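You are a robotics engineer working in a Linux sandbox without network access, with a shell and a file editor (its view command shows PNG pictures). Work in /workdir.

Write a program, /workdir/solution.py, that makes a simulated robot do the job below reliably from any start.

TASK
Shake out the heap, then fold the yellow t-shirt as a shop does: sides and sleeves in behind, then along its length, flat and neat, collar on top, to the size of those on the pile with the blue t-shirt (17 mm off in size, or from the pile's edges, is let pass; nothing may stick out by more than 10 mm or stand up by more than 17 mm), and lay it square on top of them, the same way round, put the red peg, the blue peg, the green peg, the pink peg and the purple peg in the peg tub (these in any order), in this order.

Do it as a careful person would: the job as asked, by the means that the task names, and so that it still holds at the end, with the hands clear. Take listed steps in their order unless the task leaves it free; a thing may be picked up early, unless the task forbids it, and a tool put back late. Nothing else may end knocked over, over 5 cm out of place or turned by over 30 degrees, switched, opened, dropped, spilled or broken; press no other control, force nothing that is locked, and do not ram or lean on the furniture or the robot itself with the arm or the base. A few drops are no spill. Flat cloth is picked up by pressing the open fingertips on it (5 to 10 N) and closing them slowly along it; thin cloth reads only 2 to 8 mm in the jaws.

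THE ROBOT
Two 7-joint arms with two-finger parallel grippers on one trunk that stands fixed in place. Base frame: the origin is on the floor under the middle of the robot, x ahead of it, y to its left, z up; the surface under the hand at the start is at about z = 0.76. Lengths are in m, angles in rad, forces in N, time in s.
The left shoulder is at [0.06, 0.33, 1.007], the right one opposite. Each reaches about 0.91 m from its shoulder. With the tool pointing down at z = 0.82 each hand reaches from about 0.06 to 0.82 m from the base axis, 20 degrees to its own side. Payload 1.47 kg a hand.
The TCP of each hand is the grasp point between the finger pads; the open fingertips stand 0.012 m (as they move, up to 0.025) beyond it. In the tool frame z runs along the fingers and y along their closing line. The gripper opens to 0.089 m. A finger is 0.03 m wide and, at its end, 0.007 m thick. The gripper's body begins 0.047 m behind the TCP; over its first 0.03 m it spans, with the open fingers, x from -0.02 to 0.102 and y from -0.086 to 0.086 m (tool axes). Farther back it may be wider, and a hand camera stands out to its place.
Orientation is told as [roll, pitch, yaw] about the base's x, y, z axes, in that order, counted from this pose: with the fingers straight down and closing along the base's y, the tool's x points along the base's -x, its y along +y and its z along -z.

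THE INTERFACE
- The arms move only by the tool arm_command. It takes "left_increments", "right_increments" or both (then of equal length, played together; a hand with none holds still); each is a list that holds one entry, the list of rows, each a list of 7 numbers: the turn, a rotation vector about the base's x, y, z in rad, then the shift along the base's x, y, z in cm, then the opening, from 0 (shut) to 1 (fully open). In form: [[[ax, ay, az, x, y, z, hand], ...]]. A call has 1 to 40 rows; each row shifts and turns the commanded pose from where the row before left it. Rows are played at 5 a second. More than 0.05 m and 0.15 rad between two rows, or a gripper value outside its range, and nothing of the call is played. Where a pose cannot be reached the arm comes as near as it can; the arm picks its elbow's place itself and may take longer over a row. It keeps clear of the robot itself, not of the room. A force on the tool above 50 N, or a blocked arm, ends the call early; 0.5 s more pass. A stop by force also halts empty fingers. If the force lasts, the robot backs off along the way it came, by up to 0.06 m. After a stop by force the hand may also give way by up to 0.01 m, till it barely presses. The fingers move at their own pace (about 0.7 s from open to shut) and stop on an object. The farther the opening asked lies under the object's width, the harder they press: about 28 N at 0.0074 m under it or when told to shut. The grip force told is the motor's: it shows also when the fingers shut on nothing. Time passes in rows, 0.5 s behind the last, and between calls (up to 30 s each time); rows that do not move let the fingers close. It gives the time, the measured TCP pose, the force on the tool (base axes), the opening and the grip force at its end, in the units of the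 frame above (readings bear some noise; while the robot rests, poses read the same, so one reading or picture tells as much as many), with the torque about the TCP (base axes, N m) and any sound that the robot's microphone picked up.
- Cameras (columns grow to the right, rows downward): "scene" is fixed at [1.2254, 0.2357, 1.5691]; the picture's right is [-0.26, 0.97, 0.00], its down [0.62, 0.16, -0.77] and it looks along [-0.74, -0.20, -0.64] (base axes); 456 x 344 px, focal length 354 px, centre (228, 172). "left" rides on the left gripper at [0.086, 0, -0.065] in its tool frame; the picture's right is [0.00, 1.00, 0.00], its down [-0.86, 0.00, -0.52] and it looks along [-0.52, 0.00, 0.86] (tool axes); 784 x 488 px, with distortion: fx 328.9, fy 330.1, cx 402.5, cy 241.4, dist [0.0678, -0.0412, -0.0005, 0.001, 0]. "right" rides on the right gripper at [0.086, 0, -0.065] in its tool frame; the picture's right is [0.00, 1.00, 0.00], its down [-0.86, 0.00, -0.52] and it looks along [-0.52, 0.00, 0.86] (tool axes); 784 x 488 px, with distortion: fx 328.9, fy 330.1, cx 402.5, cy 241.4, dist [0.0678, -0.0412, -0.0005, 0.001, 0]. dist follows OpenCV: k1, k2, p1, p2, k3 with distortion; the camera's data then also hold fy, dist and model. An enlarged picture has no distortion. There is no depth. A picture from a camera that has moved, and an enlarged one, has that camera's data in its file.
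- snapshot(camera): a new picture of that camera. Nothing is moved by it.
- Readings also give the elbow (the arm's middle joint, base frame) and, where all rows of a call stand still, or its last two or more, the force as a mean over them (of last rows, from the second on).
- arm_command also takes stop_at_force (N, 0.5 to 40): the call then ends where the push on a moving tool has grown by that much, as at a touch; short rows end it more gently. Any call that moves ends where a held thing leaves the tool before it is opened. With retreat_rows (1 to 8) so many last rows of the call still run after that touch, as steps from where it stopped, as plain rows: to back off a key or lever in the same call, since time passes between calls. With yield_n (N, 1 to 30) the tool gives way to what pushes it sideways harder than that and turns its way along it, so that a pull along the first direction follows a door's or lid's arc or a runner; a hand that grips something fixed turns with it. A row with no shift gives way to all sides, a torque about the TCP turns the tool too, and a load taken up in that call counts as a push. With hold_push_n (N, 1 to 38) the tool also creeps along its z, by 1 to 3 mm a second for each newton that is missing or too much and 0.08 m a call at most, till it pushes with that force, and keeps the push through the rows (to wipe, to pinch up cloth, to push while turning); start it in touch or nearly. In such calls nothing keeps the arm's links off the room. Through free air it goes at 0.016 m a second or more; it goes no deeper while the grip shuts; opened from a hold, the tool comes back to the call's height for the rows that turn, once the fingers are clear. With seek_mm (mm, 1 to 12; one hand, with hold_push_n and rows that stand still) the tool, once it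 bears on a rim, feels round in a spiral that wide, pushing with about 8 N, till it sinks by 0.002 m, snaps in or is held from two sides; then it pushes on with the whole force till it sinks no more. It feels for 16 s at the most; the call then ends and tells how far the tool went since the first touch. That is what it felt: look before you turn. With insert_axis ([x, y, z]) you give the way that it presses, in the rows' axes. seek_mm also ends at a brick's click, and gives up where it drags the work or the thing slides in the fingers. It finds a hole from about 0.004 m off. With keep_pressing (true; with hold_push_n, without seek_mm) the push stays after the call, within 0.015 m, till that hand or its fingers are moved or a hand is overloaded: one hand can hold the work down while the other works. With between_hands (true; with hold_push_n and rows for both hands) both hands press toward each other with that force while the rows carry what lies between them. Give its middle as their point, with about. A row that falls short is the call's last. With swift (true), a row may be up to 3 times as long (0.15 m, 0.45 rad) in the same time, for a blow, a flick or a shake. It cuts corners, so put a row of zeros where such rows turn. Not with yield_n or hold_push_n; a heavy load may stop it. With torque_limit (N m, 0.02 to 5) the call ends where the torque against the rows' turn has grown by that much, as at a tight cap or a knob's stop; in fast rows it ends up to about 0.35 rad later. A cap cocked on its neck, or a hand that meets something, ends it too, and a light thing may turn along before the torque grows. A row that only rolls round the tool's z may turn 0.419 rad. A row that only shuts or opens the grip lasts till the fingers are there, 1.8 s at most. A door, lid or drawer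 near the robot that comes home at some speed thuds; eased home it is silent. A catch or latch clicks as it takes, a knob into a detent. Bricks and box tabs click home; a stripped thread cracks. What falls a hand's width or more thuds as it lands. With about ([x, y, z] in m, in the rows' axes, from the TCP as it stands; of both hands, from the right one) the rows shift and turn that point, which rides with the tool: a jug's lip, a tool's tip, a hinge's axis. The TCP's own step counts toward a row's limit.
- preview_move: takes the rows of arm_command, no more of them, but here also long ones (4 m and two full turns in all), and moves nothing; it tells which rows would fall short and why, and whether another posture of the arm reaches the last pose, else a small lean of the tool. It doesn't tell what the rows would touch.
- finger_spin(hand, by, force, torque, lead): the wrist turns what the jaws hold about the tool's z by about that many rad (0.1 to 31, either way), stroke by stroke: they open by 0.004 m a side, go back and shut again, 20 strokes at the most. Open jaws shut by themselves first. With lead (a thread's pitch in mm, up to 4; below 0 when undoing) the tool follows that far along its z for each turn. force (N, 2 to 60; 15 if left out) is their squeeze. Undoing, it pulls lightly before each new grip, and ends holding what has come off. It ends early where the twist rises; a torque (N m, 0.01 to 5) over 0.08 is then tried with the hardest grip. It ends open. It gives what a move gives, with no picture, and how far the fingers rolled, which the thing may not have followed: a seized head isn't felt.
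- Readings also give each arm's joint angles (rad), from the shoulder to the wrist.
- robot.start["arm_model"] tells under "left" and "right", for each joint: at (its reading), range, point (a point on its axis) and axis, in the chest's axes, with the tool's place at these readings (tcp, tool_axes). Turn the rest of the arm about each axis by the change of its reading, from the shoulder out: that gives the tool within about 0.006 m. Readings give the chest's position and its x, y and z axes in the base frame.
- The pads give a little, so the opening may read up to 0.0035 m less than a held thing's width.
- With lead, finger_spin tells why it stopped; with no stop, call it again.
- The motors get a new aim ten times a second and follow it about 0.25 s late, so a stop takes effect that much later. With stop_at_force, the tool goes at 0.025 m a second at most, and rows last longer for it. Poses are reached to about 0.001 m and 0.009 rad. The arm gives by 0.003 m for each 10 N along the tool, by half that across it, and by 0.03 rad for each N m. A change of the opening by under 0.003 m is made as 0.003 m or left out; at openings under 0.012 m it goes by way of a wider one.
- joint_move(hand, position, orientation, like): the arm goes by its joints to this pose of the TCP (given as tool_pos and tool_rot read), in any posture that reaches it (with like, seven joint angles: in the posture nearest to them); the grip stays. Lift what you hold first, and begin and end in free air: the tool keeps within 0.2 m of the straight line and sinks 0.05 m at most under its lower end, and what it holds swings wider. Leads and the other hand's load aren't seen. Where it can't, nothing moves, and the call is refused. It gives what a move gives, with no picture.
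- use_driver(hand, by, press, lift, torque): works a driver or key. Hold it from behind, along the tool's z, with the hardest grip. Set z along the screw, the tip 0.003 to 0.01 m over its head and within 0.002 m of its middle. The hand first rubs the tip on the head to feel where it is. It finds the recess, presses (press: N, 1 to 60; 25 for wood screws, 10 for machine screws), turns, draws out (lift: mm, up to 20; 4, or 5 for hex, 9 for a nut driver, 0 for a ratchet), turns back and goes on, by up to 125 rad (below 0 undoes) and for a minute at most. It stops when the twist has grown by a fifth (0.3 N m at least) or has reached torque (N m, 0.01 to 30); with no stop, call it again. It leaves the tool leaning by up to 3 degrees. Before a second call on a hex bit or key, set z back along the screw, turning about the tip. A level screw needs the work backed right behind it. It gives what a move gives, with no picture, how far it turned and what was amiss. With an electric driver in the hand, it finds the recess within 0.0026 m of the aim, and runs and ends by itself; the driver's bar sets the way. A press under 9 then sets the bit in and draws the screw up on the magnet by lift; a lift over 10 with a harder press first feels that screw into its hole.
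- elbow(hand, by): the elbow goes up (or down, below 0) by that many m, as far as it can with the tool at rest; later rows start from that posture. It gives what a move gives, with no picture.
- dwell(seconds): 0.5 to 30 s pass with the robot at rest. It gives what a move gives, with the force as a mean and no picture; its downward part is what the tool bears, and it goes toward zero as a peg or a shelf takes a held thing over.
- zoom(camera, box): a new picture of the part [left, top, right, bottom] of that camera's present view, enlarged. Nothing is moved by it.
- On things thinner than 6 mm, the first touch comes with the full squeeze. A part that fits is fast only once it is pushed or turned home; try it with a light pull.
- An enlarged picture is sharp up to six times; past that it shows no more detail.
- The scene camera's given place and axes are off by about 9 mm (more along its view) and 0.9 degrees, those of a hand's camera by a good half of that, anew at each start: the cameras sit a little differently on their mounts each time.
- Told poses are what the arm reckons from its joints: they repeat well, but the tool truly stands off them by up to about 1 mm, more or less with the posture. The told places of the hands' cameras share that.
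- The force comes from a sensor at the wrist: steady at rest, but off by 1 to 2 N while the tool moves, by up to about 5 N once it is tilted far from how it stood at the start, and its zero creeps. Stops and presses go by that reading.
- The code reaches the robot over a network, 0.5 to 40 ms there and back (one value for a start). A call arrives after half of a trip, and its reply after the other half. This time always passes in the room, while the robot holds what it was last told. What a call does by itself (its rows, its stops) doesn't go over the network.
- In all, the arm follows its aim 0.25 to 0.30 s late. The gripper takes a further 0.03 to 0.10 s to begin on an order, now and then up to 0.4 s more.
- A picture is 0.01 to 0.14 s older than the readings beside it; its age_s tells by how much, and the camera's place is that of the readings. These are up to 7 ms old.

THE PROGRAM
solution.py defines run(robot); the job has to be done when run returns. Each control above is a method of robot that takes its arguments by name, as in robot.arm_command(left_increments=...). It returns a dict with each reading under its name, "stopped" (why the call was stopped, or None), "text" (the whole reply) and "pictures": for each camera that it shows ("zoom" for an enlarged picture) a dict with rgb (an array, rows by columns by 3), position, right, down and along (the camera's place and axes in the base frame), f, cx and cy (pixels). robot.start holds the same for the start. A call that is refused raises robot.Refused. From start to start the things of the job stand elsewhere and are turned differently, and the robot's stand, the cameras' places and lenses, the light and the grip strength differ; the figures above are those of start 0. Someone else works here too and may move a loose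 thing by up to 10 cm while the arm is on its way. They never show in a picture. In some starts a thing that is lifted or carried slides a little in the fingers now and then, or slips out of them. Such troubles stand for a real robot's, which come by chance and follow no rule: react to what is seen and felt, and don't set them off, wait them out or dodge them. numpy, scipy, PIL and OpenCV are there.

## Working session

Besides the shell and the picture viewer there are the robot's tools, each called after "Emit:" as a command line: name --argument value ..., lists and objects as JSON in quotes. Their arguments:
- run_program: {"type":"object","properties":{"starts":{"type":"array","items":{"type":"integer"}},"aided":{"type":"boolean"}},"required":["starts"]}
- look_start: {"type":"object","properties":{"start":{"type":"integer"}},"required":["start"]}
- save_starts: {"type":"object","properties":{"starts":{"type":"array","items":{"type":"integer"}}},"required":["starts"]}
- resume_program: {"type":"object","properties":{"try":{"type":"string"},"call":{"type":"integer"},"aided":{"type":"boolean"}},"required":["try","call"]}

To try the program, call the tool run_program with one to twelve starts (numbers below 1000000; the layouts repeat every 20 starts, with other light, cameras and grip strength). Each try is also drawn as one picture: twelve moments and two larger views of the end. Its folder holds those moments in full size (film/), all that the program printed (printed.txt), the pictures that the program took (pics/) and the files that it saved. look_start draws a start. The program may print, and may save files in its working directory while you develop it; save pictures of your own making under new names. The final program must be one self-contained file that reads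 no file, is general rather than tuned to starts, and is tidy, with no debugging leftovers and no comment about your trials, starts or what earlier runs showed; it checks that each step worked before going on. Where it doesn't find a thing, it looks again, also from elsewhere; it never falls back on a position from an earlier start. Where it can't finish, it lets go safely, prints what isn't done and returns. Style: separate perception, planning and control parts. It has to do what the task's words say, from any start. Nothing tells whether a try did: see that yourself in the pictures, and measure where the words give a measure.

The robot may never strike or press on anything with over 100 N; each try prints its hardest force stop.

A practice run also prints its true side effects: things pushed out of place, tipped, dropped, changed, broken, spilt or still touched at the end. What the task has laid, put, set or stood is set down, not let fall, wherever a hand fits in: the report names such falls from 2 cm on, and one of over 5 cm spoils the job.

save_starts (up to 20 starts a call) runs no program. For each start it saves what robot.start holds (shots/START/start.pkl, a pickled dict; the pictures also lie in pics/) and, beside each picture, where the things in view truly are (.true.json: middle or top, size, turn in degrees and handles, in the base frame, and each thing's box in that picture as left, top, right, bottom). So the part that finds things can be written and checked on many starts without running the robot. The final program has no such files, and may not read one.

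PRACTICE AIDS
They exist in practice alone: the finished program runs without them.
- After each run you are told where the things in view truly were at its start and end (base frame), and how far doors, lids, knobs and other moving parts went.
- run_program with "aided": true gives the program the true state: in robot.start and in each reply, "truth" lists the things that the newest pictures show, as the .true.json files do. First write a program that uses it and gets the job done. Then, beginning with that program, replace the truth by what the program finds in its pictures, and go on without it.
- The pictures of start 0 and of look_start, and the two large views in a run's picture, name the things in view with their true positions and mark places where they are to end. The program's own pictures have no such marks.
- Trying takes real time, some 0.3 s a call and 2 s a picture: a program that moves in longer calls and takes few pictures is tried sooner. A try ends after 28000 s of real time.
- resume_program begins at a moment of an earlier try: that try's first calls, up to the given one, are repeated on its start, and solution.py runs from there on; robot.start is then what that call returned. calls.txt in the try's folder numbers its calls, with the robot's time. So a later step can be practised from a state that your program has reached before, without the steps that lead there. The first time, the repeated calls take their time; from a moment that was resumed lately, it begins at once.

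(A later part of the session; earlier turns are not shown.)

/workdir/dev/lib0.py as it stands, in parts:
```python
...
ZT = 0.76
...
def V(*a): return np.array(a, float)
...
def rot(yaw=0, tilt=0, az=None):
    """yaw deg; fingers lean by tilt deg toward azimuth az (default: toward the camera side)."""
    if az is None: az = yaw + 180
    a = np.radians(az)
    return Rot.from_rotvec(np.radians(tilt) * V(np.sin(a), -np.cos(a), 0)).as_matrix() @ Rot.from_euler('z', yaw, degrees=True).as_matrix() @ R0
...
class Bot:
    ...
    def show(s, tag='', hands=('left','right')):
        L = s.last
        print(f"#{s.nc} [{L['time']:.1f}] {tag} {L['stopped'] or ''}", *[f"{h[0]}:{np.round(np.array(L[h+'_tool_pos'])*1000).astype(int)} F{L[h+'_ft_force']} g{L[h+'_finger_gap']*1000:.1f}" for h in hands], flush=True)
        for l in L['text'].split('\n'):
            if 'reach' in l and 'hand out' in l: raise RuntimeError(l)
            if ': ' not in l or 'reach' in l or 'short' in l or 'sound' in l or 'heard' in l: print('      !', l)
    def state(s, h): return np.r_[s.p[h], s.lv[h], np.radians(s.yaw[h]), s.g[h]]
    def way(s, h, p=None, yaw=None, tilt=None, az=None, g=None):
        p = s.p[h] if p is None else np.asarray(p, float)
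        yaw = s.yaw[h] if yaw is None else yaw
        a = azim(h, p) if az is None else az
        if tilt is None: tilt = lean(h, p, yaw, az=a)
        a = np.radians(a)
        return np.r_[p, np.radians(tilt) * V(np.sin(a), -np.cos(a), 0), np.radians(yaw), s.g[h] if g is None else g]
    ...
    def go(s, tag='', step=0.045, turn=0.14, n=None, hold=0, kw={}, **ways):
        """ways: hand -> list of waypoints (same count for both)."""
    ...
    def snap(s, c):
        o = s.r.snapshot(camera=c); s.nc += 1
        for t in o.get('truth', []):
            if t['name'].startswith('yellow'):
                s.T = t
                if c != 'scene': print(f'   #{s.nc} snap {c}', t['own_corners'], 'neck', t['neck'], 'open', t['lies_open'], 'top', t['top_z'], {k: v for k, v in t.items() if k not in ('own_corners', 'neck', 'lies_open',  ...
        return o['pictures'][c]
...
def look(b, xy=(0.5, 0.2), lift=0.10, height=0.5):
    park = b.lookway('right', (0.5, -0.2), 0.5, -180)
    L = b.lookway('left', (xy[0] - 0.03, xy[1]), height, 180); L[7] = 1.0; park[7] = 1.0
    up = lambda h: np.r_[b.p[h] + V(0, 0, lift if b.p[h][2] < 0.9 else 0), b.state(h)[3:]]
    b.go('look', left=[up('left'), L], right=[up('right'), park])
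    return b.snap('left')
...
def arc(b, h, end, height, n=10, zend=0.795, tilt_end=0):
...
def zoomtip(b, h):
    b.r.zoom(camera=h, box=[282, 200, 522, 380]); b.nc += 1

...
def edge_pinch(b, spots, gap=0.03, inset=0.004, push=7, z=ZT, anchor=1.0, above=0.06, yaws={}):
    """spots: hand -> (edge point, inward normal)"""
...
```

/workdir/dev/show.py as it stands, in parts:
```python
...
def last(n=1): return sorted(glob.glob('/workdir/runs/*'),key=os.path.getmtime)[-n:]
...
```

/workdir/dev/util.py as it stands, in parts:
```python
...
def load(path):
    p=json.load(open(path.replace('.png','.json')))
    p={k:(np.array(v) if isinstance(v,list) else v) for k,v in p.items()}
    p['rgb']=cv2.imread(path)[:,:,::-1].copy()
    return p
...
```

```bash
cd /workdir; cat dev/util.py dev/show.py dev/v.sh; cat dev/kin.py; tail -n 80 solution.py
```

```text
import json, pickle, numpy as np, cv2
def load(path):
    p=json.load(open(path.replace('.png','.json')))
    p={k:(np.array(v) if isinstance(v,list) else v) for k,v in p.items()}
    p['rgb']=cv2.imread(path)[:,:,::-1].copy()
    return p
def project(pic,P):
    d=np.asarray(P,float)-pic['position']
    z=d@pic['along']; zz=np.where(z>1e-3,z,1e-3)
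    x=d@pic['right']/zz; y=d@pic['down']/zz
    bad=z<=1e-3
    if pic.get('dist') is not None:
        k1,k2,p1,p2,k3=pic['dist']; r2=x*x+y*y
        bad=bad|(r2>2.3)
        s=1+k1*r2+k2*r2*r2+k3*r2**3
        x,y=x*s+2*p1*x*y+p2*(r2+2*x*x), y*s+p1*(r2+2*y*y)+2*p2*x*y
    u=pic['f']*x+pic['cx']; v=pic.get('fy',pic['f'])*y+pic['cy']
    return np.stack([np.where(bad,-1e4,u),np.where(bad,-1e4,v)],-1)
def ortho(pic,x0=0.15,x1=0.95,y0=-0.5,y1=0.9,res=0.001,z=0.76):
    # image: up=+x, left=+y
    xs=np.arange(x1,x0,-res); ys=np.arange(y1,y0,-res)
    X,Y=np.meshgrid(xs,ys,indexing='ij')
    uv=project(pic,np.stack([X,Y,np.full_like(X,z)],-1)).astype(np.float32)
    return cv2.remap(pic['rgb'],uv[...,0]-0.5,uv[...,1]-0.5,cv2.INTER_CUBIC)
def grid(im,x0,x1,y0,y1,res,step=0.1):
    im=np.ascontiguousarray(im)
    for x in np.arange(np.ceil(x0/step)*step,x1,step):
        for y in np.arange(np.ceil(y0/step)*step,y1,step):
            cv2.drawMarker(im,(int(round((y1-y)/res)),int(round((x1-x)/res))),(0,160,255),cv2.MARKER_CROSS,7,1)
        cv2.putText(im,f'{x:.2f}',(0,int((x1-x)/res)+4),0,0.4,(255,0,0),1)
    for y in np.arange(np.ceil(y0/step)*step,y1,step):
        cv2.putText(im,f'{y:.2f}',(int((y1-y)/res)-14,12),0,0.4,(255,0,0),1)
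    return im
def save(path,rgb): cv2.imwrite(path,np.ascontiguousarray(rgb[:,:,::-1]))
import sys,glob,os; sys.path.insert(0,'/workdir/dev')
from util import *
def last(n=1): return sorted(glob.glob('/workdir/runs/*'),key=os.path.getmtime)[-n:]
def pics(run,c='*'): return [f for f in sorted(glob.glob(f'{run}/pics/*_{c}.png'))]
def tile(ims,cols,w=None):
    h=max(i.shape[0] for i in ims); W=max(i.shape[1] for i in ims)
    ims=[cv2.copyMakeBorder(np.ascontiguousarray(i),0,h-i.shape[0],0,W-i.shape[1],cv2.BORDER_CONSTANT) for i in ims]
    while len(ims)%cols: ims.append(ims[0]*0)
    out=np.vstack([np.hstack(ims[i:i+cols]) for i in range(0,len(ims),cols)])
    if w and out.shape[1]>w: out=cv2.resize(out,(w,int(out.shape[0]*w/out.shape[1])),interpolation=cv2.INTER_AREA)
    return out
def lab(im,t):
    im=np.ascontiguousarray(im); cv2.putText(im,t,(40,im.shape[0]-8),0,0.6,(0,0,0),3); cv2.putText(im,t,(40,im.shape[0]-8),0,0.6,(0,255,0),1); return im
def top(f,B=(0.27,0.80,-0.08,0.48,0.001),z=0.762): return lab(grid(ortho(load(f),*B,z=z),*B),f.split('/')[-3][4:]+'/'+os.path.basename(f)[:-4])
def raw(f,w=560):
    im=load(f)['rgb']; return lab(cv2.resize(im,(w,int(im.shape[0]*w/im.shape[1])),interpolation=cv2.INTER_AREA if w<im.shape[1] else cv2.INTER_CUBIC),os.path.basename(f)[:-4])
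#!/bin/bash
# usage: v.sh 'python expr list' cols
cd /workdir; date; rm -f /tmp/a.png; python3 -c "
from dev.show import *
r=last()[0]; print(r)
save('/tmp/a.png',tile($1,$2,${3:-1700}))
"
import numpy as np, pickle
from scipy.spatial.transform import Rotation as Rot
R0=np.diag([-1.0,1,-1])
def rot(roll=0,pitch=0,yaw=0): return Rot.from_euler('xyz',[roll,pitch,yaw],degrees=True).as_matrix()@R0
def rod(a,t):
    K=np.array([[0,-a[2],a[1]],[a[2],0,-a[0]],[-a[1],a[0],0]])
    return np.eye(3)+np.sin(t)*K+(1-np.cos(t))*K@K
class Kin:
    def __init__(s,m,chest):
        s.q0=np.array(m['at']); s.rng=np.array(m['range']); s.pt=np.array(m['point'])+chest
        s.ax=np.array(m['axis']); s.ax/=np.linalg.norm(s.ax,axis=1)[:,None]
        s.tcp=np.array(m['tcp'])+chest; s.R=Rot.from_matrix(np.array(m['tool_axes']).T).as_matrix()
    def fk(s,q):
        R=np.eye(3); t=np.zeros(3); P=[];A=[]
        for i in range(7):
            P.append(R@s.pt[i]+t); A.append(R@s.ax[i])
            r=rod(s.ax[i],q[i]-s.q0[i]); t=R@(s.pt[i]-r@s.pt[i])+t; R=R@r
        return R@s.tcp+t,R@s.R,np.array(P),np.array(A)
    def ik(s,p,R,q,it=60):
        q=np.array(q,float)
        for _ in range(it):
            t,Rt,P,A=s.fk(q)
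            e=np.r_[p-t,0.3*Rot.from_matrix(R@Rt.T).as_rotvec()]
            if np.linalg.norm(e)<2e-4: break
            J=np.vstack([np.cross(A,t-P).T,0.3*A.T])
            dq=J.T@np.linalg.solve(J@J.T+1e-3*np.eye(6),e)
            dq*=min(1,0.4/np.abs(dq).max())
            q=np.clip(q+dq,s.rng[:,0],s.rng[:,1])
        return q,np.linalg.norm(e)
d=pickle.load(open('/workdir/shots/0/start.pkl','rb'))
K={h:Kin(d['arm_model'][h],np.array(d['chest position'])) for h in ('left','right')}
        s.play(W, 'close', hold_push_n=push)

def look(b, xy=(0.5, 0.2), lift=0.10, height=0.5):
    park = b.lookway('right', (0.5, -0.2), 0.5, -180)
    L = b.lookway('left', (xy[0] - 0.03, xy[1]), height, 180); L[7] = 1.0; park[7] = 1.0
    up = lambda h: np.r_[b.p[h] + V(0, 0, lift if b.p[h][2] < 0.9 else 0), b.state(h)[3:]]
    b.go('look', left=[up('left'), L], right=[up('right'), park])
    return b.snap('left')
def two(b, tag, pts, yc=0.2, **k):
    b.go(tag, left=[b.way('left', V(x, yc + D / 2, z), 180) for x, z, D in pts], right=[b.way('right', V(x, yc - D / 2, z), -180) for x, z, D in pts], **k)
def arc(b, h, end, height, n=10, zend=0.795, tilt_end=0):
    a = b.state(h); W = []
    d = np.r_[end - a[:2], 0]; ax = np.cross(V(0, 0, 1), unit(d))
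    for k in np.linspace(0, 1, n + 1)[1:]:
        w = a.copy(); u = (1 - np.cos(np.pi * k)) / 2
        w[:3] = a[:3] + d * u; w[2] = a[2] + (zend - a[2]) * u + height * np.sin(np.pi * k)
        lv = b.way(h, w[:3])[3:6] + ax * np.radians(tilt_end)
        w[3:6] = a[3:6] + (lv - a[3:6]) * k
        W.append(w)
    return W

def zoomtip(b, h):
    b.r.zoom(camera=h, box=[282, 200, 522, 380]); b.nc += 1

def flip_branch(b):
    for h in ('left', 'right'):
        q = np.array(b.last[h + '_joint angles']); print(h, q)
        if q[1] < 0:
            q[0] -= np.pi * np.sign(q[0]); q[1] *= -1; q[2] -= np.pi * np.sign(q[2])
            out = b.r.joint_move(hand=h, position=b.last[h + '_tool_pos'], orientation=b.last[h + '_tool_rot'], like=[float(x) for x in q])
            b.nc += 1; b.last = {**b.last, **out}; b.sync(h); print('   ->', out['time'], out[h + '_joint angles'])
def joints(b): print('      q', b.last['left_joint angles'], b.last['right_joint angles'])

def edge_pinch(b, spots, gap=0.03, inset=0.004, push=7, z=ZT, anchor=1.0, above=0.06, yaws={}):
    """spots: hand -> (edge point, inward normal)"""
    A = {}
    for h, (e, n) in spots.items():
        xy = e + n * (inset + gap / 2)
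        p = V(*xy, z + 0.025)
        yaw = yaws.get(h, yaw_for(h, p, np.degrees(np.arctan2(n[1], n[0]))))
        t = lean(h, p, yaw, az=yaw + 180, lim=0.635, mx=45)
        R = rot(yaw, t)
        p = V(*xy, z + 0.013 * np.sin(np.radians(t))) - R[:, 2] * tip(gap)
        A[h] = [b.way(h, p + V(0, 0, above), yaw, t, yaw + 180, gap / 0.089), b.way(h, p - R[:, 2] * 0.008, yaw, t, yaw + 180, gap / 0.089)]
    b.go('above', **A)
    b.go('press', n=3, kw=dict(hold_push_n=push), **{h: b.state(h) for h in spots})
    W = {}
    m = max(1, int((gap - 0.012) / 0.0035))
    for h, (e, n) in spots.items():
        w0 = b.state(h); W[h] = []
        for g in list(np.linspace(gap, 0.0125, m + 1)[1:]) + [0.0]:
            w = w0.copy(); w[7] = g / 0.089; w[:2] += n * anchor * (gap - max(g, 0.004)) / 2; W[h].append(w)
    b.play(W, 'close', hold_push_n=push)
def release(b, h, d, g=0.022, sweep=0.03):
    b.go('open', **{h: [b.way(h, g=g / 0.089)]})
    w = b.state(h); w1 = w.copy(); w1[:2] += d * sweep; w1[2] += 0.003; w2 = w1.copy(); w2[2] += 0.08
    b.go('sweep', step=0.02, **{h: [w1, w2]})

def run(robot):
    b = Bot(robot)
    yc = 0.188; Y = V(0, 1); tf = 0.092
    edge_pinch(b, {'left': (V(0.43, 0.382), -Y), 'right': (V(0.42, 0.005), Y)}, gap=0.03)
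    zoomtip(b, 'left'); zoomtip(b, 'right')
    for h, sg in (('left', 1), ('right', -1)):
        tm = abs(b.p[h][1] - yc)
        b.go('fold', n=1, **{h: arc(b, h, V(b.p[h][0], yc + sg * (2 * tf - tm + 0.005)), 0.9 * (tm - tf), n=8, zend=0.795)})
        release(b, h, -sg * Y)
        if h == 'left': b.go('away', left=b.way(h, b.p[h] + V(0, 0.2, 0.05)))
    look(b); b.snap('scene')
    own = np.array(b.T['own_corners'])[:, :2]
    hem = own[:2].mean(0); u = unit(hem - np.array(b.T['neck'])[:2]); v = V(-u[1], u[0])
    edge_pinch(b, {'left': (own[1] - u * 0.015, -v), 'right': (own[0] - u * 0.015, v)}, gap=0.022)
    zoomtip(b, 'left'); zoomtip(b, 'right')
    tf = 0.085
    for h, sg in (('left', 1), ('right', -1)):
        tm = abs((b.p[h][:2] - hem) @ v)
        b.go('fold', n=1, **{h: arc(b, h, b.p[h][:2] - sg * v * (2 * (tm - tf) - 0.005) + u * 0.004, 0.9 * (tm - tf), n=8, zend=0.795)})
        release(b, h, -sg * v)
        if h == 'left': b.go('away', left=b.way(h, b.p[h] + V(-0.05, 0.2, 0.05)))
    look(b); b.snap('scene')
```

View /workdir/start0/pics/000_scene.png

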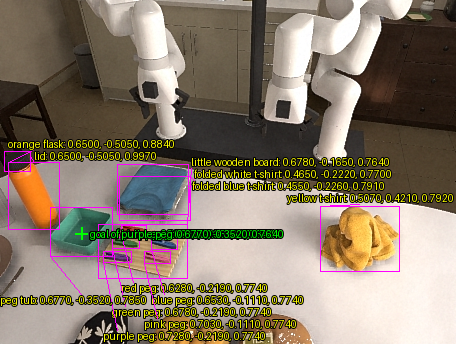

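```bash
cd /workdir; ls runs/010_start0 runs/010_start0/pics; cat runs/010_start0/calls.txt | cut -c1-110 | head -120; dev/v.sh "[top(f) for f in pics(r,'left')]" 3
```

```text
runs/010_start0:
calls.txt
film
film.png
pics
printed.txt
solution.py

runs/010_start0/pics:
097_scene.json
097_scene.png
101_zoom.json
101_zoom.png
102_zoom.json
102_zoom.png
113_left.json
113_left.png
114_scene.json
114_scene.png
118_zoom.json
118_zoom.png
119_zoom.json
119_zoom.png
130_left.json
130_left.png
131_scene.json
131_scene.png
1 0.1 s snapshot
2 5.5 s arm_command
3 7.4 s arm_command
4 8.9 s arm_command
5 15.6 s arm_command
6 20.6 s arm_command
7 20.6 s snapshot
8 20.6 s snapshot
9 25.0 s arm_command
10 27.9 s arm_command
11 27.9 s snapshot
12 28.0 s snapshot
13 28.0 s snapshot
14 30.8 s arm_command
15 32.1 s arm_command
16 36.5 s arm_command
17 39.6 s arm_command
18 39.6 s snapshot
19 39.7 s snapshot
20 39.7 s snapshot
21 43.5 s arm_command
22 44.6 s arm_command
23 48.3 s arm_command
24 48.4 s snapshot
25 48.4 s snapshot
26 48.4 s snapshot
27 52.2 s arm_command
28 53.6 s arm_command
29 59.7 s arm_command
30 62.6 s arm_command
31 66.3 s arm_command
32 66.3 s snapshot
33 66.4 s snapshot
34 66.4 s snapshot
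35 67.6 s arm_command
36 68.7 s arm_command
37 69.9 s arm_command
38 71.0 s arm_command
39 72.2 s arm_command
40 72.2 s snapshot
41 72.2 s snapshot
42 76.2 s arm_command
43 76.2 s snapshot
44 77.3 s arm_command
45 80.1 s arm_command
46 80.1 s snapshot
47 80.2 s snapshot
48 80.2 s snapshot
49 83.5 s arm_command
50 84.9 s arm_command
51 90.4 s arm_command
52 93.8 s arm_command
53 93.8 s snapshot
54 93.8 s zoom
55 97.9 s arm_command
56 100.0 s arm_command
57 103.8 s arm_command
58 103.8 s snapshot
59 103.8 s snapshot
60 104.8 s elbow
61 106.0 s elbow
62 110.8 s arm_command
63 112.2 s arm_command
64 117.7 s arm_command
65 121.0 s arm_command
66 121.1 s snapshot
67 121.1 s zoom
68 125.1 s arm_command
69 125.1 s snapshot
70 126.2 s arm_command
71 131.2 s arm_command
72 131.2 s snapshot
73 131.3 s snapshot
74 134.2 s arm_command
75 135.4 s arm_command
76 137.6 s arm_command
77 137.7 s zoom
78 137.7 s zoom
79 139.9 s arm_command
80 142.1 s arm_command
81 143.9 s arm_command
82 146.2 s arm_command
83 148.4 s arm_command
84 149.3 s arm_command
85 151.1 s arm_command
86 155.0 s arm_command
87 155.0 s snapshot
88 155.0 s snapshot
89 158.4 s arm_command
90 159.6 s arm_command
91 161.2 s arm_command
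92 161.2 s zoom
93 161.3 s zoom
94 163.5 s arm_command
95 164.4 s arm_command
96 166.3 s arm_command
97 168.0 s arm_command
98 170.2 s arm_command
99 171.1 s arm_command
100 173.6 s arm_command
101 177.5 s arm_command
102 177.5 s snapshot
103 177.5 s snapshot
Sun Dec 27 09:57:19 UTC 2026
/workdir/runs/010_start0
```

View /tmp/a.png

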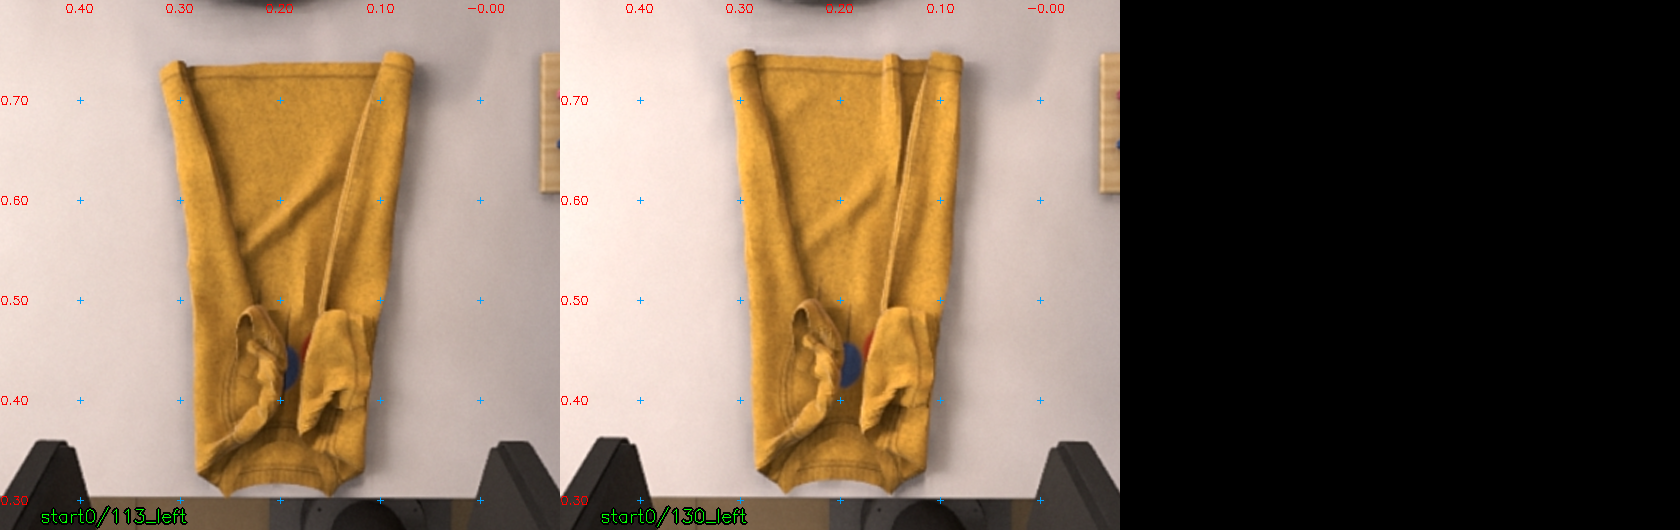

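```bash
cd /workdir; ls runs/009_start0/pics runs/003_start0/pics runs/003_start3/pics | tr '\n' ' '; dev/v.sh "[top(pics('runs/009_start0','left')[-1],(0.27,0.80,-0.1,0.5,0.0008)), top(pics('runs/003_start0','left')[-1],(0.27,0.80,-0.1,0.6,0.0008))]" 2; cat runs/010_start0/printed.txt | grep snap
```

```text
runs/003_start0/pics: 000_left.json 000_left.png 000_right.json 000_right.png 000_scene.json 000_scene.png 001_scene.json 001_scene.png 009_scene.json 009_scene.png 010_right.json 010_right.png 014_right.json 014_right.png 015_scene.json 015_scene.png 016_left.json 016_left.png 022_scene.json 022_scene.png 023_left.json 023_left.png 024_right.json 024_right.png 029_left.json 029_left.png 030_scene.json 030_scene.png  runs/003_start3/pics: 000_left.json 000_left.png 000_right.json 000_right.png 000_scene.json 000_scene.png 001_scene.json 001_scene.png 008_scene.json 008_scene.png 009_right.json 009_right.png 014_left.json 014_left.png 015_scene.json 015_scene.png 021_scene.json 021_scene.png 022_right.json 022_right.png 026_right.json 026_right.png 027_scene.json 027_scene.png 028_left.json 028_left.png 034_scene.json 034_scene.png 035_left.json 035_left.png 036_right.json 036_right.png 041_left.json 041_left.png 042_scene.json 042_scene.png  runs/009_start0/pics: 079_scene.json 079_scene.png 088_scene.json 088_scene.png 089_zoom.json 089_zoom.png 091_scene.json 091_scene.png 094_left.json 094_left.png 095_scene.json 095_scene.png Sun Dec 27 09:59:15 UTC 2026
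/workdir/runs/010_start0
   #14 snap left [[0.742, 0.099, 0.772], [0.734, 0.295, 0.767], [0.445, 0.221, 0.773], [0.392, 0.131, 0.778]] neck [0.316, 0.202, 0.762] open 0.57 top 0.799 {}
   #29 snap left [[0.742, 0.111, 0.777], [0.746, 0.286, 0.768], [0.451, 0.224, 0.773], [0.394, 0.128, 0.779]] neck [0.32, 0.201, 0.762] open 0.57 top 0.799 {}
```

View /tmp/a.png

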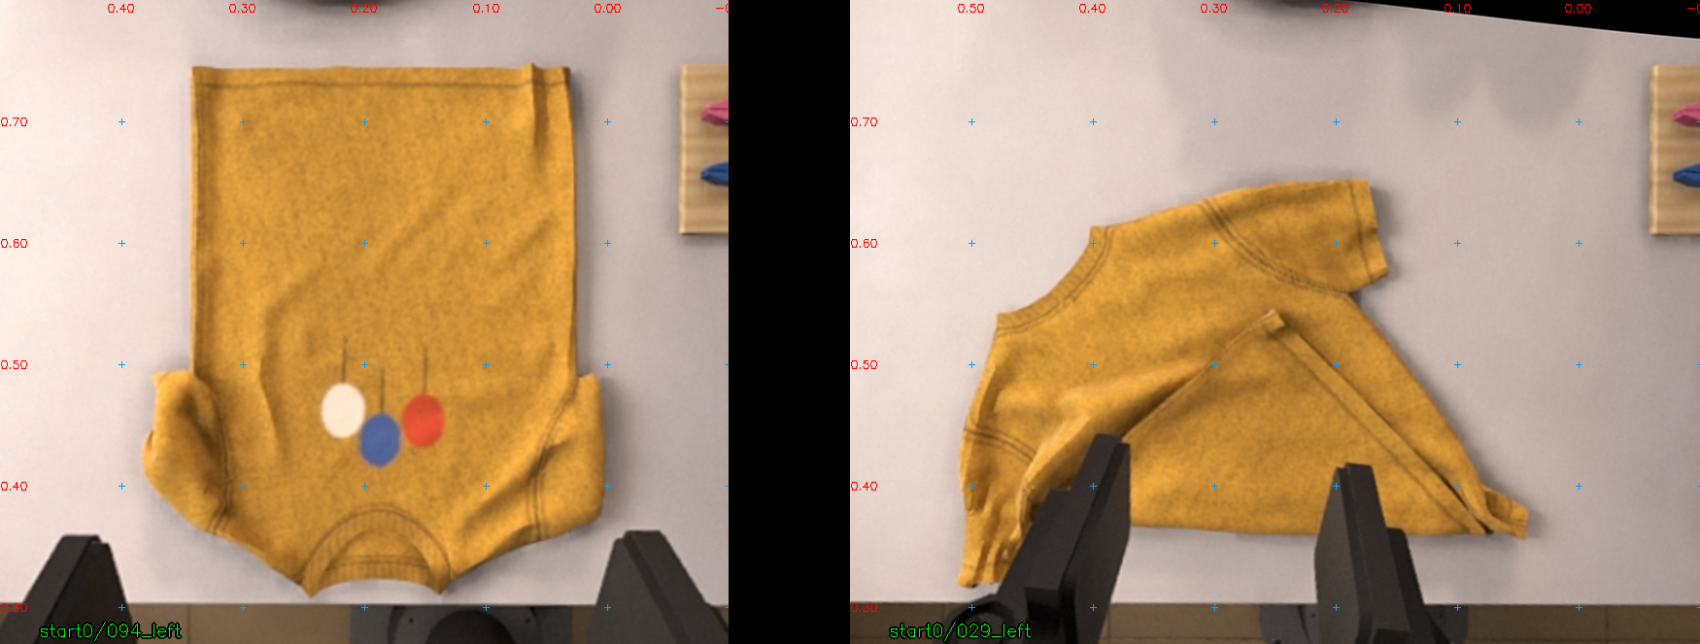

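Emit:
save_starts --starts '[100,101,102,103,104,105,106,107,108,109,110,111,112,113,114,115,116,117,118,119]'

```text
shots/100: start.pkl, pics/000_scene.true.json, pics/000_right.true.json, pics/000_left.true.json
shots/101: start.pkl, pics/000_scene.true.json, pics/000_right.true.json, pics/000_left.true.json
shots/102: start.pkl, pics/000_scene.true.json, pics/000_right.true.json, pics/000_left.true.json
shots/103: start.pkl, pics/000_scene.true.json, pics/000_right.true.json, pics/000_left.true.json
shots/104: start.pkl, pics/000_scene.true.json, pics/000_right.true.json, pics/000_left.true.json
shots/105: start.pkl, pics/000_scene.true.json, pics/000_right.true.json, pics/000_left.true.json
shots/106: start.pkl, pics/000_scene.true.json, pics/000_right.true.json, pics/000_left.true.json
shots/107: start.pkl, pics/000_scene.true.json, pics/000_right.true.json, pics/000_left.true.json
shots/108: start.pkl, pics/000_scene.true.json, pics/000_right.true.json, pics/000_left.true.json
shots/109: start.pkl, pics/000_scene.true.json, pics/000_right.true.json, pics/000_left.true.json
shots/110: start.pkl, pics/000_scene.true.json, pics/000_right.true.json, pics/000_left.true.json
shots/111: start.pkl, pics/000_scene.true.json, pics/000_right.true.json, pics/000_left.true.json
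shots/112: start.pkl, pics/000_scene.true.json, pics/000_right.true.json, pics/000_left.true.json
shots/113: start.pkl, pics/000_scene.true.json, pics/000_right.true.json, pics/000_left.true.json
shots/114: start.pkl, pics/000_scene.true.json, pics/000_right.true.json, pics/000_left.true.json
shots/115: start.pkl, pics/000_scene.true.json, pics/000_right.true.json, pics/000_left.true.json
shots/116: start.pkl, pics/000_scene.true.json, pics/000_right.true.json, pics/000_left.true.json
shots/117: start.pkl, pics/000_scene.true.json, pics/000_right.true.json, pics/000_left.true.json
shots/118: start.pkl, pics/000_scene.true.json, pics/000_right.true.json, pics/000_left.true.json
shots/119: start.pkl, pics/000_scene.true.json, pics/000_right.true.json, pics/000_left.true.json
```

```bash
cd /workdir; ls shots/0 shots/0/pics; python3 -c "
import cv2; print(cv2.__version__, hasattr(cv2,'SIFT_create'))
import json; d=json.load(open('shots/0/pics/000_right.true.json')); print(json.dumps(d)[:2500])"
```

```text
shots/0:
pics
start.pkl

shots/0/pics:
000_left.json
000_left.png
000_left.true.json
000_right.json
000_right.png
000_right.true.json
000_scene.json
000_scene.png
000_scene.true.json
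4.12.0 True
{"time_s": 0.0, "things": [{"name": "yellow t-shirt", "centre": [0.507, 0.421, 0.792], "corners": [[0.408, 0.466, 0.762], [0.578, 0.322, 0.763], [0.608, 0.371, 0.764], [0.459, 0.538, 0.768]], "top_z": 0.871, "own_corners": [[0.586, 0.425, 0.761], [0.514, 0.417, 0.761], [0.457, 0.519, 0.761], [0.562, 0.344, 0.761]], "lies_open": 0.2, "neck": [0.422, 0.444, 0.765], "box": [794, 155, 880, 291]}, {"name": "red peg", "centre": [0.628, -0.219, 0.774], "size": [0.074, 0.017, 0.012], "yaw": 93.0, "tilt": 0, "foot_top_z": [0.768, 0.78], "box": [337, 284, 394, 301]}, {"name": "peg tub", "top": [0.677, -0.352, 0.764], "size": [0.114, 0.114], "yaw": -91.0}, {"name": "blue peg", "centre": [0.653, -0.111, 0.774], "size": [0.074, 0.017, 0.012], "yaw": 86.0, "tilt": 0, "foot_top_z": [0.768, 0.78], "box": [418, 298, 474, 314]}, {"name": "green peg", "centre": [0.678, -0.219, 0.774], "size": [0.074, 0.017, 0.012], "yaw": 92.0, "tilt": 0, "foot_top_z": [0.768, 0.78], "box": [340, 312, 394, 328]}, {"name": "pink peg", "centre": [0.703, -0.111, 0.774], "size": [0.074, 0.017, 0.012], "yaw": 88.0, "tilt": 0, "foot_top_z": [0.768, 0.78], "box": [417, 325, 470, 340]}, {"name": "purple peg", "centre": [0.728, -0.219, 0.774], "size": [0.074, 0.017, 0.012], "yaw": 94.0, "tilt": 0, "foot_top_z": [0.768, 0.78], "box": [343, 338, 395, 353]}, {"name": "folded blue t-shirt", "centre": [0.455, -0.226, 0.791], "size": [0.189, 0.229, 0.021], "yaw": -89.0, "tilt": 0, "foot_top_z": [0.781, 0.802], "box": [233, 34, 436, 259]}, {"name": "folded white t-shirt", "centre": [0.465, -0.222, 0.77], "size": [0.189, 0.229, 0.021], "yaw": -91.0, "tilt": 0, "foot_top_z": [0.758, 0.782], "box": [431, 52, 442, 235]}, {"name": "little wooden board", "centre": [0.678, -0.165, 0.764], "size": [0.14, 0.21, 0.008],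 "yaw": 0.0, "tilt": 0, "foot_top_z": [0.76, 0.768], "box": [326, 274, 487, 351]}, {"name": "lid", "centre": [0.65, -0.505, 0.997], "size": [0.054, 0.054, 0.028], "yaw": 90.0, "tilt": 0, "foot_top_z": [0.983, 1.011], "box": [-31, 433, 45, 521]}, {"name": "peg tub", "centre": [0.677, -0.352, 0.785], "size": [0.13, 0.13, 0.05], "yaw": -91.0, "tilt": 0, "foot_top_z": [0.76, 0.81], "box": [198, 280, 320, 374]}, {"name": "orange flask", "centre": [0.65, -0.505, 0.884], "size": [0.07, 0.07, 0.248], "yaw": 90.0, "tilt": 0, "foot_top_z": [0.76, 1.008], "box": [-33, 278, 184, 490]}]}
```

```bash
cd /workdir; dev/v.sh "[raw(f'shots/{i}/pics/000_scene.png',340) for i in range(100,120)]" 5; python3 - <<'E'
import json,glob,numpy as np
for i in range(100,120):
    T={}
    for f in glob.glob(f'/workdir/shots/{i}/pics/*.true.json'):
        for t in json.load(open(f))['things']:
            if 'centre' in t: T[t['name']]=t
    print(i,*[f"{k.split()[-2][:4]}{np.round(T[k]['centre'][:2],2)}{T[k].get('yaw','')}" for k in ('yellow t-shirt','folded blue t-shirt','peg tub','red peg','orange flask') if k in T], [k for k in T if 'peg' not in k and 'shirt' not in k and k not in('lid','orange flask','little wooden board')])
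E
```

```text
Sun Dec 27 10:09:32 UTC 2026
/workdir/runs/010_start0
100 yell[0.51 0.42] red[ 0.63 -0.22]93.0 oran[ 0.65 -0.5 ]90.0 ['drinking bottle']
101 yell[0.51 0.44] blue[ 0.44 -0.21]-91.0 peg[ 0.69 -0.38]-86.0 red[ 0.63 -0.22]93.0 oran[ 0.65 -0.5 ]90.0 []
102 yell[0.51 0.42] blue[ 0.46 -0.23]-89.0 peg[ 0.71 -0.37]-87.0 red[ 0.63 -0.22]93.0 oran[ 0.65 -0.5 ]90.0 []
103 yell[0.51 0.44] red[ 0.64 -0.21]97.0 oran[ 0.65 -0.5 ]90.0 ['drinking bottle']
104 yell[0.51 0.44] blue[ 0.44 -0.2 ]-87.0 red[ 0.63 -0.22]93.0 oran[ 0.65 -0.5 ]90.0 ['drinking bottle']
105 yell[0.51 0.42] blue[ 0.44 -0.22]-88.0 peg[ 0.68 -0.37]-77.0 red[ 0.63 -0.22]93.0 oran[ 0.65 -0.5 ]90.0 []
106 yell[0.51 0.44] blue[ 0.45 -0.19]-90.0 peg[ 0.68 -0.38]-97.0 red[ 0.63 -0.21]89.0 oran[ 0.65 -0.5 ]90.0 []
107 yell[0.51 0.42] blue[ 0.45 -0.22]-90.0 peg[ 0.69 -0.35]-88.0 red[ 0.64 -0.21]95.0 oran[ 0.65 -0.5 ]90.0 []
108 yell[0.51 0.42] red[ 0.64 -0.22]92.0 oran[ 0.65 -0.5 ]90.0 ['drinking bottle']
109 yell[0.51 0.44] blue[ 0.45 -0.22]-94.0 red[ 0.63 -0.22]93.0 oran[ 0.65 -0.5 ]90.0 []
110 yell[0.51 0.44] blue[ 0.45 -0.2 ]-92.0 peg[ 0.69 -0.37]-90.0 red[ 0.64 -0.22]91.0 oran[ 0.65 -0.5 ]90.0 ['drinking bottle']
111 yell[0.51 0.42] blue[ 0.45 -0.21]-92.0 peg[ 0.69 -0.36]-74.0 red[ 0.64 -0.21]92.0 oran[ 0.65 -0.5 ]90.0 []
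112 yell[0.51 0.42] blue[ 0.44 -0.2 ]-89.0 red[ 0.63 -0.22]94.0 oran[ 0.65 -0.5 ]90.0 ['drinking bottle']
113 yell[0.51 0.44] blue[ 0.45 -0.18]-88.0 peg[ 0.7  -0.36]-86.0 red[ 0.63 -0.22]93.0 oran[ 0.65 -0.5 ]90.0 []
114 yell[0.41 0.42] blue[ 0.34 -0.23]-88.0 peg[ 0.59 -0.38]-87.0 red[ 0.53 -0.22]93.0 oran[ 0.55 -0.5 ]90.0 []
115 yell[0.51 0.44] blue[ 0.45 -0.21]-89.0 peg[ 0.7  -0.36]-96.0 red[ 0.64 -0.21]93.0 oran[ 0.65 -0.5 ]90.0 []
116 yell[0.51 0.44] red[ 0.63 -0.22]93.0 oran[ 0.65 -0.5 ]90.0 ['drinking bottle']
117 yell[0.51 0.44] blue[ 0.44 -0.2 ]-86.0 peg[ 0.68 -0.38]-95.0 red[ 0.63 -0.22]93.0 oran[ 0.65 -0.5 ]90.0 []
118 yell[0.51 0.44] red[ 0.63 -0.2 ]94.0 oran[ 0.65 -0.5 ]90.0 ['drinking bottle']
119 yell[0.51 0.42] red[ 0.63 -0.22]93.0 oran[ 0.65 -0.5 ]90.0 ['drinking bottle']
```

View /tmp/a.png

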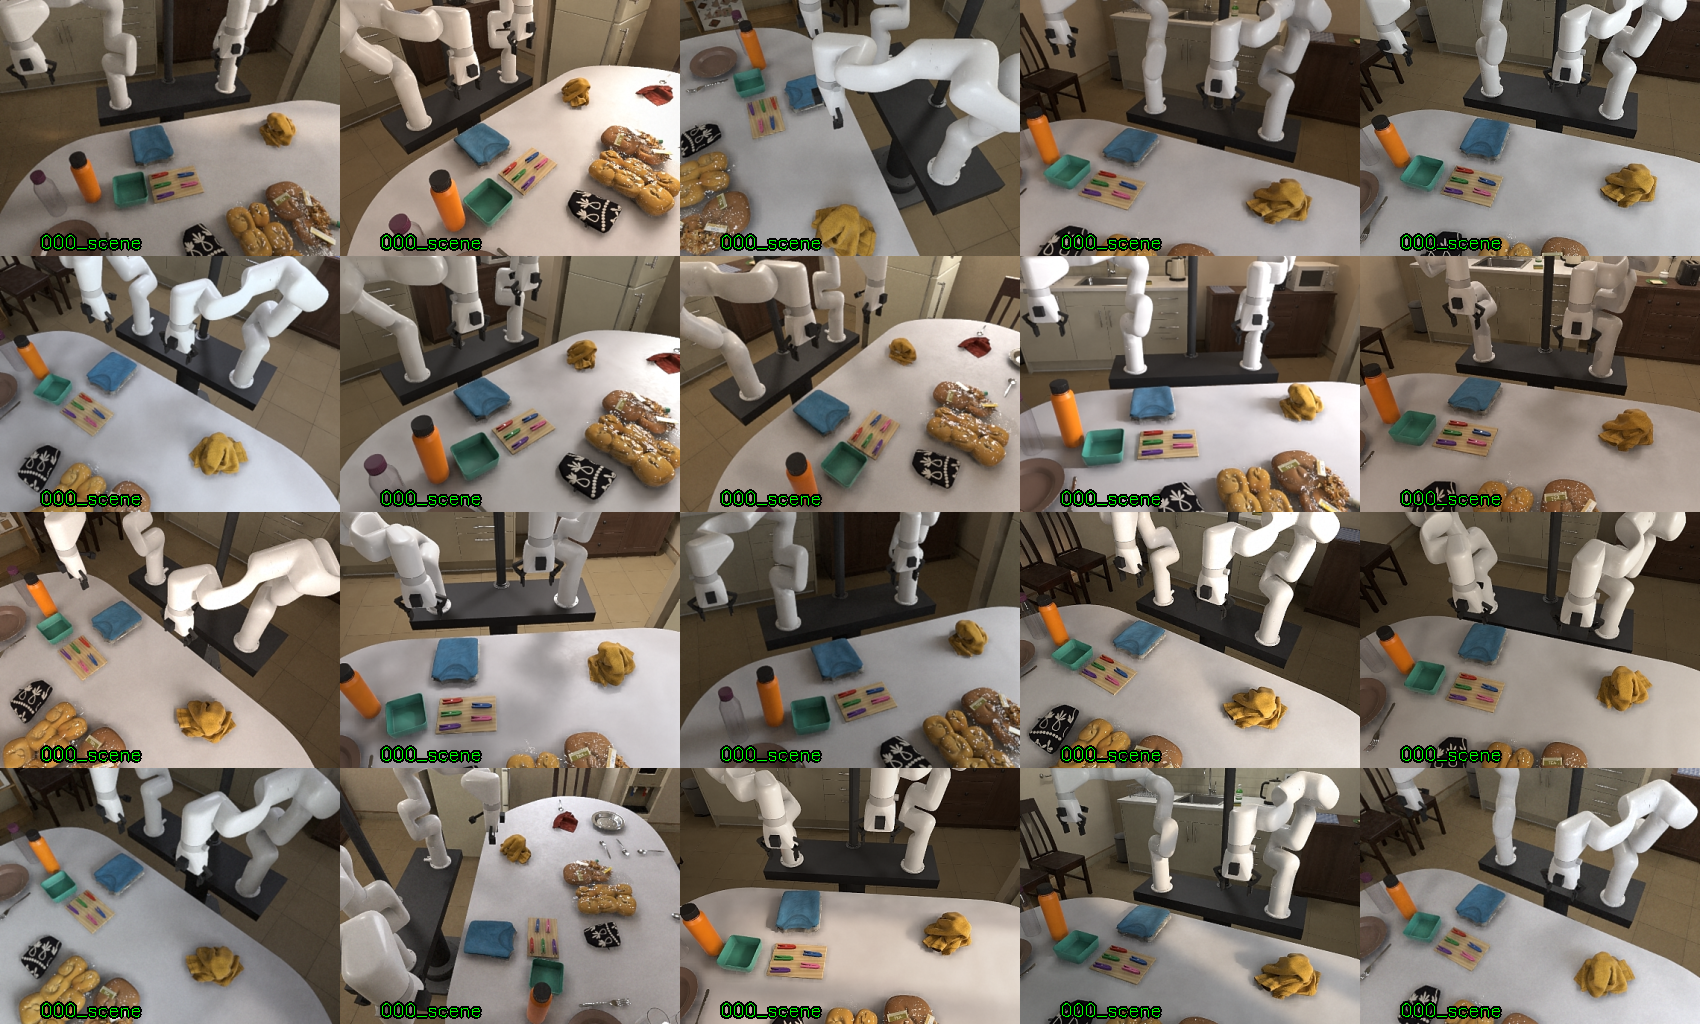

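```bash
cd /workdir; cat > dev/lib1.py <<'E'

def project(pic,P):
    d=np.asarray(P,float)-pic['position']
    z=d@pic['along']; zz=np.where(z>1e-3,z,1e-3)
    x=d@pic['right']/zz; y=d@pic['down']/zz
    bad=z<=1e-3
    if pic.get('dist') is not None:
        k1,k2,p1,p2,k3=pic['dist']; r2=x*x+y*y
        bad=bad|(r2>2.3)
        s=1+k1*r2+k2*r2*r2+k3*r2**3
        x,y=x*s+2*p1*x*y+p2*(r2+2*x*x), y*s+p1*(r2+2*y*y)+2*p2*x*y
    u=pic['f']*x+pic['cx']; v=pic.get('fy',pic['f'])*y+pic['cy']
    return np.stack([np.where(bad,-1e4,u),np.where(bad,-1e4,v)],-1)
def cloth(pic, z=0.765, box=(0.27,0.79,-0.045,0.6)):
    xs=np.arange(box[0],box[1],0.001); ys=np.arange(box[2],box[3],0.001)
    X,Y=np.meshgrid(xs,ys,indexing='ij')
    uv=project(pic,np.stack([X,Y,np.full_like(X,z)],-1)).astype(np.float32)
    im=cv2.remap(np.asarray(pic['rgb']),uv[...,0]-0.5,uv[...,1]-0.5,cv2.INTER_LINEAR).astype(float)+1
    m=((im[...,2]/im[...,0]<0.5)&(im[...,0]>70)&(im[...,1]/im[...,0]>0.5)).astype(np.uint8)
    m=cv2.morphologyEx(m,cv2.MORPH_OPEN,np.ones((3,3)))
    c=max(cv2.findContours(m,cv2.RETR_EXTERNAL,cv2.CHAIN_APPROX_NONE)[0],key=cv2.contourArea)[:,0]
    return np.c_[xs[c[:,1]],ys[c[:,0]]]
def span(C,x):
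    y=C[np.abs(C[:,0]-x)<0.002,1]; return y.min(),y.max()
def xspan(C,y):
    x=C[np.abs(C[:,1]-y)<0.002,0]; return x.min(),x.max()
def widths(C):
    print('   x',np.round([C[:,0].min(),C[:,0].max()],3),'widths',*[f'{x:.2f}:{span(C,x)[0]:.3f}-{span(C,x)[1]:.3f}({span(C,x)[1]-span(C,x)[0]:.3f})' for x in np.linspace(C[:,0].min()+0.04,C[:,0].max()-0.015,5)])
def quiet(s, tag='', hands=('left','right')):
    L = s.last
    if tag in ('close','grab') or L['stopped']:
        print(f"#{s.nc} [{L['time']:.1f}] {tag} {L['stopped'] or ''}", *[f"{h[0]}:{np.round(np.array(L[h+'_tool_pos'])*1000).astype(int)} g{L[h+'_finger_gap']*1000:.1f}" for h in hands], flush=True)
    for l in L['text'].split('\n'):
        if 'reach' in l and 'hand out' in l: raise RuntimeError(l)
Bot.show = quiet
def arcs(b, ends, height, n=12, tilt=0):
    W={}
    for h,(end,zend) in ends.items(): W[h]=arc(b,h,end,height,n=n,zend=zend,tilt_end=tilt)
    b.go('arc',n=1,**W)
def release2(b, d, g=0.022, sweep=0.025, hands=('left','right')):
    b.go('open', **{h: [b.way(h, g=g/0.089)*np.r_[1,1,1,0,0,0,1,1]+np.r_[0,0,0,b.lv[h],0,0]] for h in hands})
    W={}
    for h in hands:
        w = b.state(h); w1 = w.copy(); w1[:2] += d * sweep; w1[2] += 0.004; w2 = w1.copy(); w2[2] += 0.08
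        W[h]=[w1,w2]
    b.go('sweep', step=0.02, **W)
E
cat > dev/x1.py <<'E'
def run(robot):
    b = Bot(robot); X=V(1,0); Y=V(0,1)
    C = cloth(b.snap('left')); widths(C)
    xh = C[:,0].max()-0.025; y0,y1 = span(C,xh)
    # left: friction sweep, right: light pinch
    pl = V(xh, y1-0.012, ZT+0.025+0.004); 
    b.go('a', left=[b.way('left', pl+V(0,0,0.05),180,0,0,0.0), b.way('left', pl,180,0,0,0.0)])
    b.go('s', step=0.012, left=[b.way('left', pl+V(0,-0.075,0),180,0,0,0.0)]); print(b.last['left_ft_force'])
    b.go('u', left=[b.way('left', pl+V(0,-0.075,0.06),180,0,0,0.0), b.way('left', V(0.6,0.42,0.9),180,0,0,0.0)])
    R = rot(-180,30); pr = V(xh, y0+0.012, ZT+0.0075+0.004)-R[:,2]*0.024
    b.go('a', right=[b.way('right', pr+V(0,0,0.05),-180,30,0,0.5), b.way('right', pr,-180,30,0,0.5)])
    b.go('grab', right=[b.way('right', pr,-180,30,0,0.0)])
    b.go('m', step=0.02, right=[b.way('right', pr+V(0,0.03,0.03),-180,33,10,0.0), b.way('right', pr+V(0,0.075,0.008),-180,36,20,0.0)])
    release2(b, Y, hands=('right',))
    C = cloth(look(b)); widths(C)
    x0 = C[:,0].min(); y0,y1 = span(C,x0+0.05); yc=(y0+y1)/2
    el = V(xspan(C,yc+0.068)[0], yc+0.068); er = V(xspan(C,yc-0.068)[0], yc-0.068)
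    edge_pinch(b, {'left':(el,X),'right':(er,X)}, gap=0.035, yaws={'left':270,'right':-270})
    zoomtip(b,'left')
    xf = x0+0.229
    arcs(b, {h:(V(2*xf-b.p[h][0]-0.01, b.p[h][1]), 0.80) for h in ('left','right')}, 0.19)
    b.snap('scene')
    release2(b, X)
    C = cloth(look(b),z=0.775); widths(C); b.snap('scene')
E
cat dev/lib0.py dev/lib1.py dev/x1.py > solution.py; python3 -c "
import solution as s, numpy as np
from dev.util import *
C=s.cloth(load('runs/010_start0/pics/113_left.png')); s.widths(C)
print(s.rot(270)[:,0], s.rot(-270)[:,0])"
```

```text
   x [0.304 0.746] widths 0.34:0.117-0.283(0.166) 0.44:0.109-0.284(0.175) 0.54:0.091-0.291(0.200) 0.63:0.079-0.302(0.223) 0.73:0.068-0.316(0.248)
[2.22044605e-16 1.00000000e+00 0.00000000e+00] [ 2.22044605e-16 -1.00000000e+00  0.00000000e+00]
```

Emit:
resume_program --try "010_start0" --call 88 --aided true

```text
start 0: the program ran to its end; ended at 197 s after 22 calls; force stops 0; side effects: none; picture: runs/012_start0/film.png
truly, at the start (base frame, m): yellow t-shirt middle [0.507, 0.421, 0.792], its own corners (two of the hem, then the upper outer ends) [[0.586, 0.425, 0.761], [0.514, 0.417, 0.761], [0.457, 0.519, 0.761], [0.562, 0.344, 0.761]], the middle of its top edge [0.422, 0.444, 0.765], 20% lying open; red peg middle [0.628, -0.219, 0.774], turned 93.0 degrees; peg tub top [0.677, -0.352, 0.764], turned -91.0 degrees; blue peg middle [0.653, -0.111, 0.774], turned 86.0 degrees; green peg middle [0.678, -0.219, 0.774], turned 92.0 degrees; pink peg middle [0.703, -0.111, 0.774], turned 88.0 degrees; purple peg middle [0.728, -0.219, 0.774], turned 94.0 degrees; folded blue t-shirt middle [0.455, -0.226, 0.791], turned -89.0 degrees; folded white t-shirt middle [0.465,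 -0.222, 0.77], turned -91.0 degrees; little wooden board middle [0.678, -0.165, 0.764], turned 0.0 degrees; lid middle [0.65, -0.505, 0.997], turned 90.0 degrees; peg tub middle [0.677, -0.352, 0.785], turned -91.0 degrees; orange flask middle [0.65, -0.505, 0.884], turned 90.0 degrees
truly, at the end (base frame, m): yellow t-shirt middle [0.677, 0.191, 0.775], its own corners (two of the hem, then the upper outer ends) [[0.726, 0.187, 0.769], [0.754, 0.251, 0.767], [0.696, 0.229, 0.769], [0.718, 0.108, 0.771]], the middle of its top edge [0.777, 0.216, 0.762], 27% lying open; red peg middle [0.628, -0.219, 0.774], turned 93.0 degrees; peg tub top [0.677, -0.352, 0.764], turned -91.0 degrees; blue peg middle [0.653, -0.111, 0.774], turned 86.0 degrees; green peg middle [0.678, -0.219, 0.774], turned 92.0 degrees; pink peg middle [0.703, -0.111, 0.774], turned 88.0 degrees; purple peg middle [0.728, -0.219, 0.774], turned 94.0 degrees; folded blue t-shirt middle [0.455, -0.226, 0.791], turned -89.0 degrees; folded white t-shirt middle [0.465, -0.222, 0.77], turned -91.0 degrees; lid middle [0.65, -0.505, 0.997], turned 90.0 degrees; little wooden board middle [0.678, -0.165, 0.764], turned 0.0 degrees
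   #1 snap left [[0.742, 0.099, 0.772], [0.734, 0.295, 0.767], [0.445, 0.221, 0.773], [0.392, 0.131, 0.778]] neck [0.316, 0.202, 0.762] open 0.57 top 0.799 {}
   x [0.304 0.746] widths 0.34:0.117-0.283(0.166) 0.44:0.109-0.284(0.175) 0.54:0.091-0.291(0.200) 0.63:0.079-0.302(0.223) 0.73:0.068-0.316(0.248)
[0.5, -0.1, 1.6]
#6 [168.4] grab  r:[709  82 793] g4.3
   #11 snap left [[0.725, 0.187, 0.77], [0.738, 0.228, 0.769], [0.45, 0.221, 0.773], [0.397, 0.128, 0.779]] neck [0.322, 0.201, 0.762] open 0.49 top 0.799 {}
   x [0.311 0.743] widths 0.35:0.114-0.285(0.171) 0.45:0.106-0.285(0.179) 0.54:0.097-0.288(0.191) 0.63:0.111-0.281(0.170) 0.73:0.125-0.256(0.131)
#14 [185.4] close  l:[359 268 789] g6.6 r:[361 133 789] g4.3
   #21 snap left [[0.726, 0.187, 0.769], [0.754, 0.251, 0.767], [0.696, 0.229, 0.769], [0.718, 0.108, 0.771]] neck [0.777, 0.216, 0.762] open 0.27 top 0.802 {}
   x [0.57  0.789] widths 0.61:0.087-0.287(0.200) 0.65:0.098-0.288(0.190) 0.69:0.104-0.284(0.180) 0.73:0.115-0.279(0.164) 0.77:0.130-0.277(0.147)
```

```bash
cd /workdir; dev/v.sh "[top(f,(0.27,0.82,0.0,0.4,0.0008)) for f in pics(r,'left')[1:]]+[raw(pics(r,'zoom')[0],500)]+[raw(f,500) for f in pics(r,'scene')[1:]]" 3
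```

```text
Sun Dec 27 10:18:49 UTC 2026
/workdir/runs/012_start0
```

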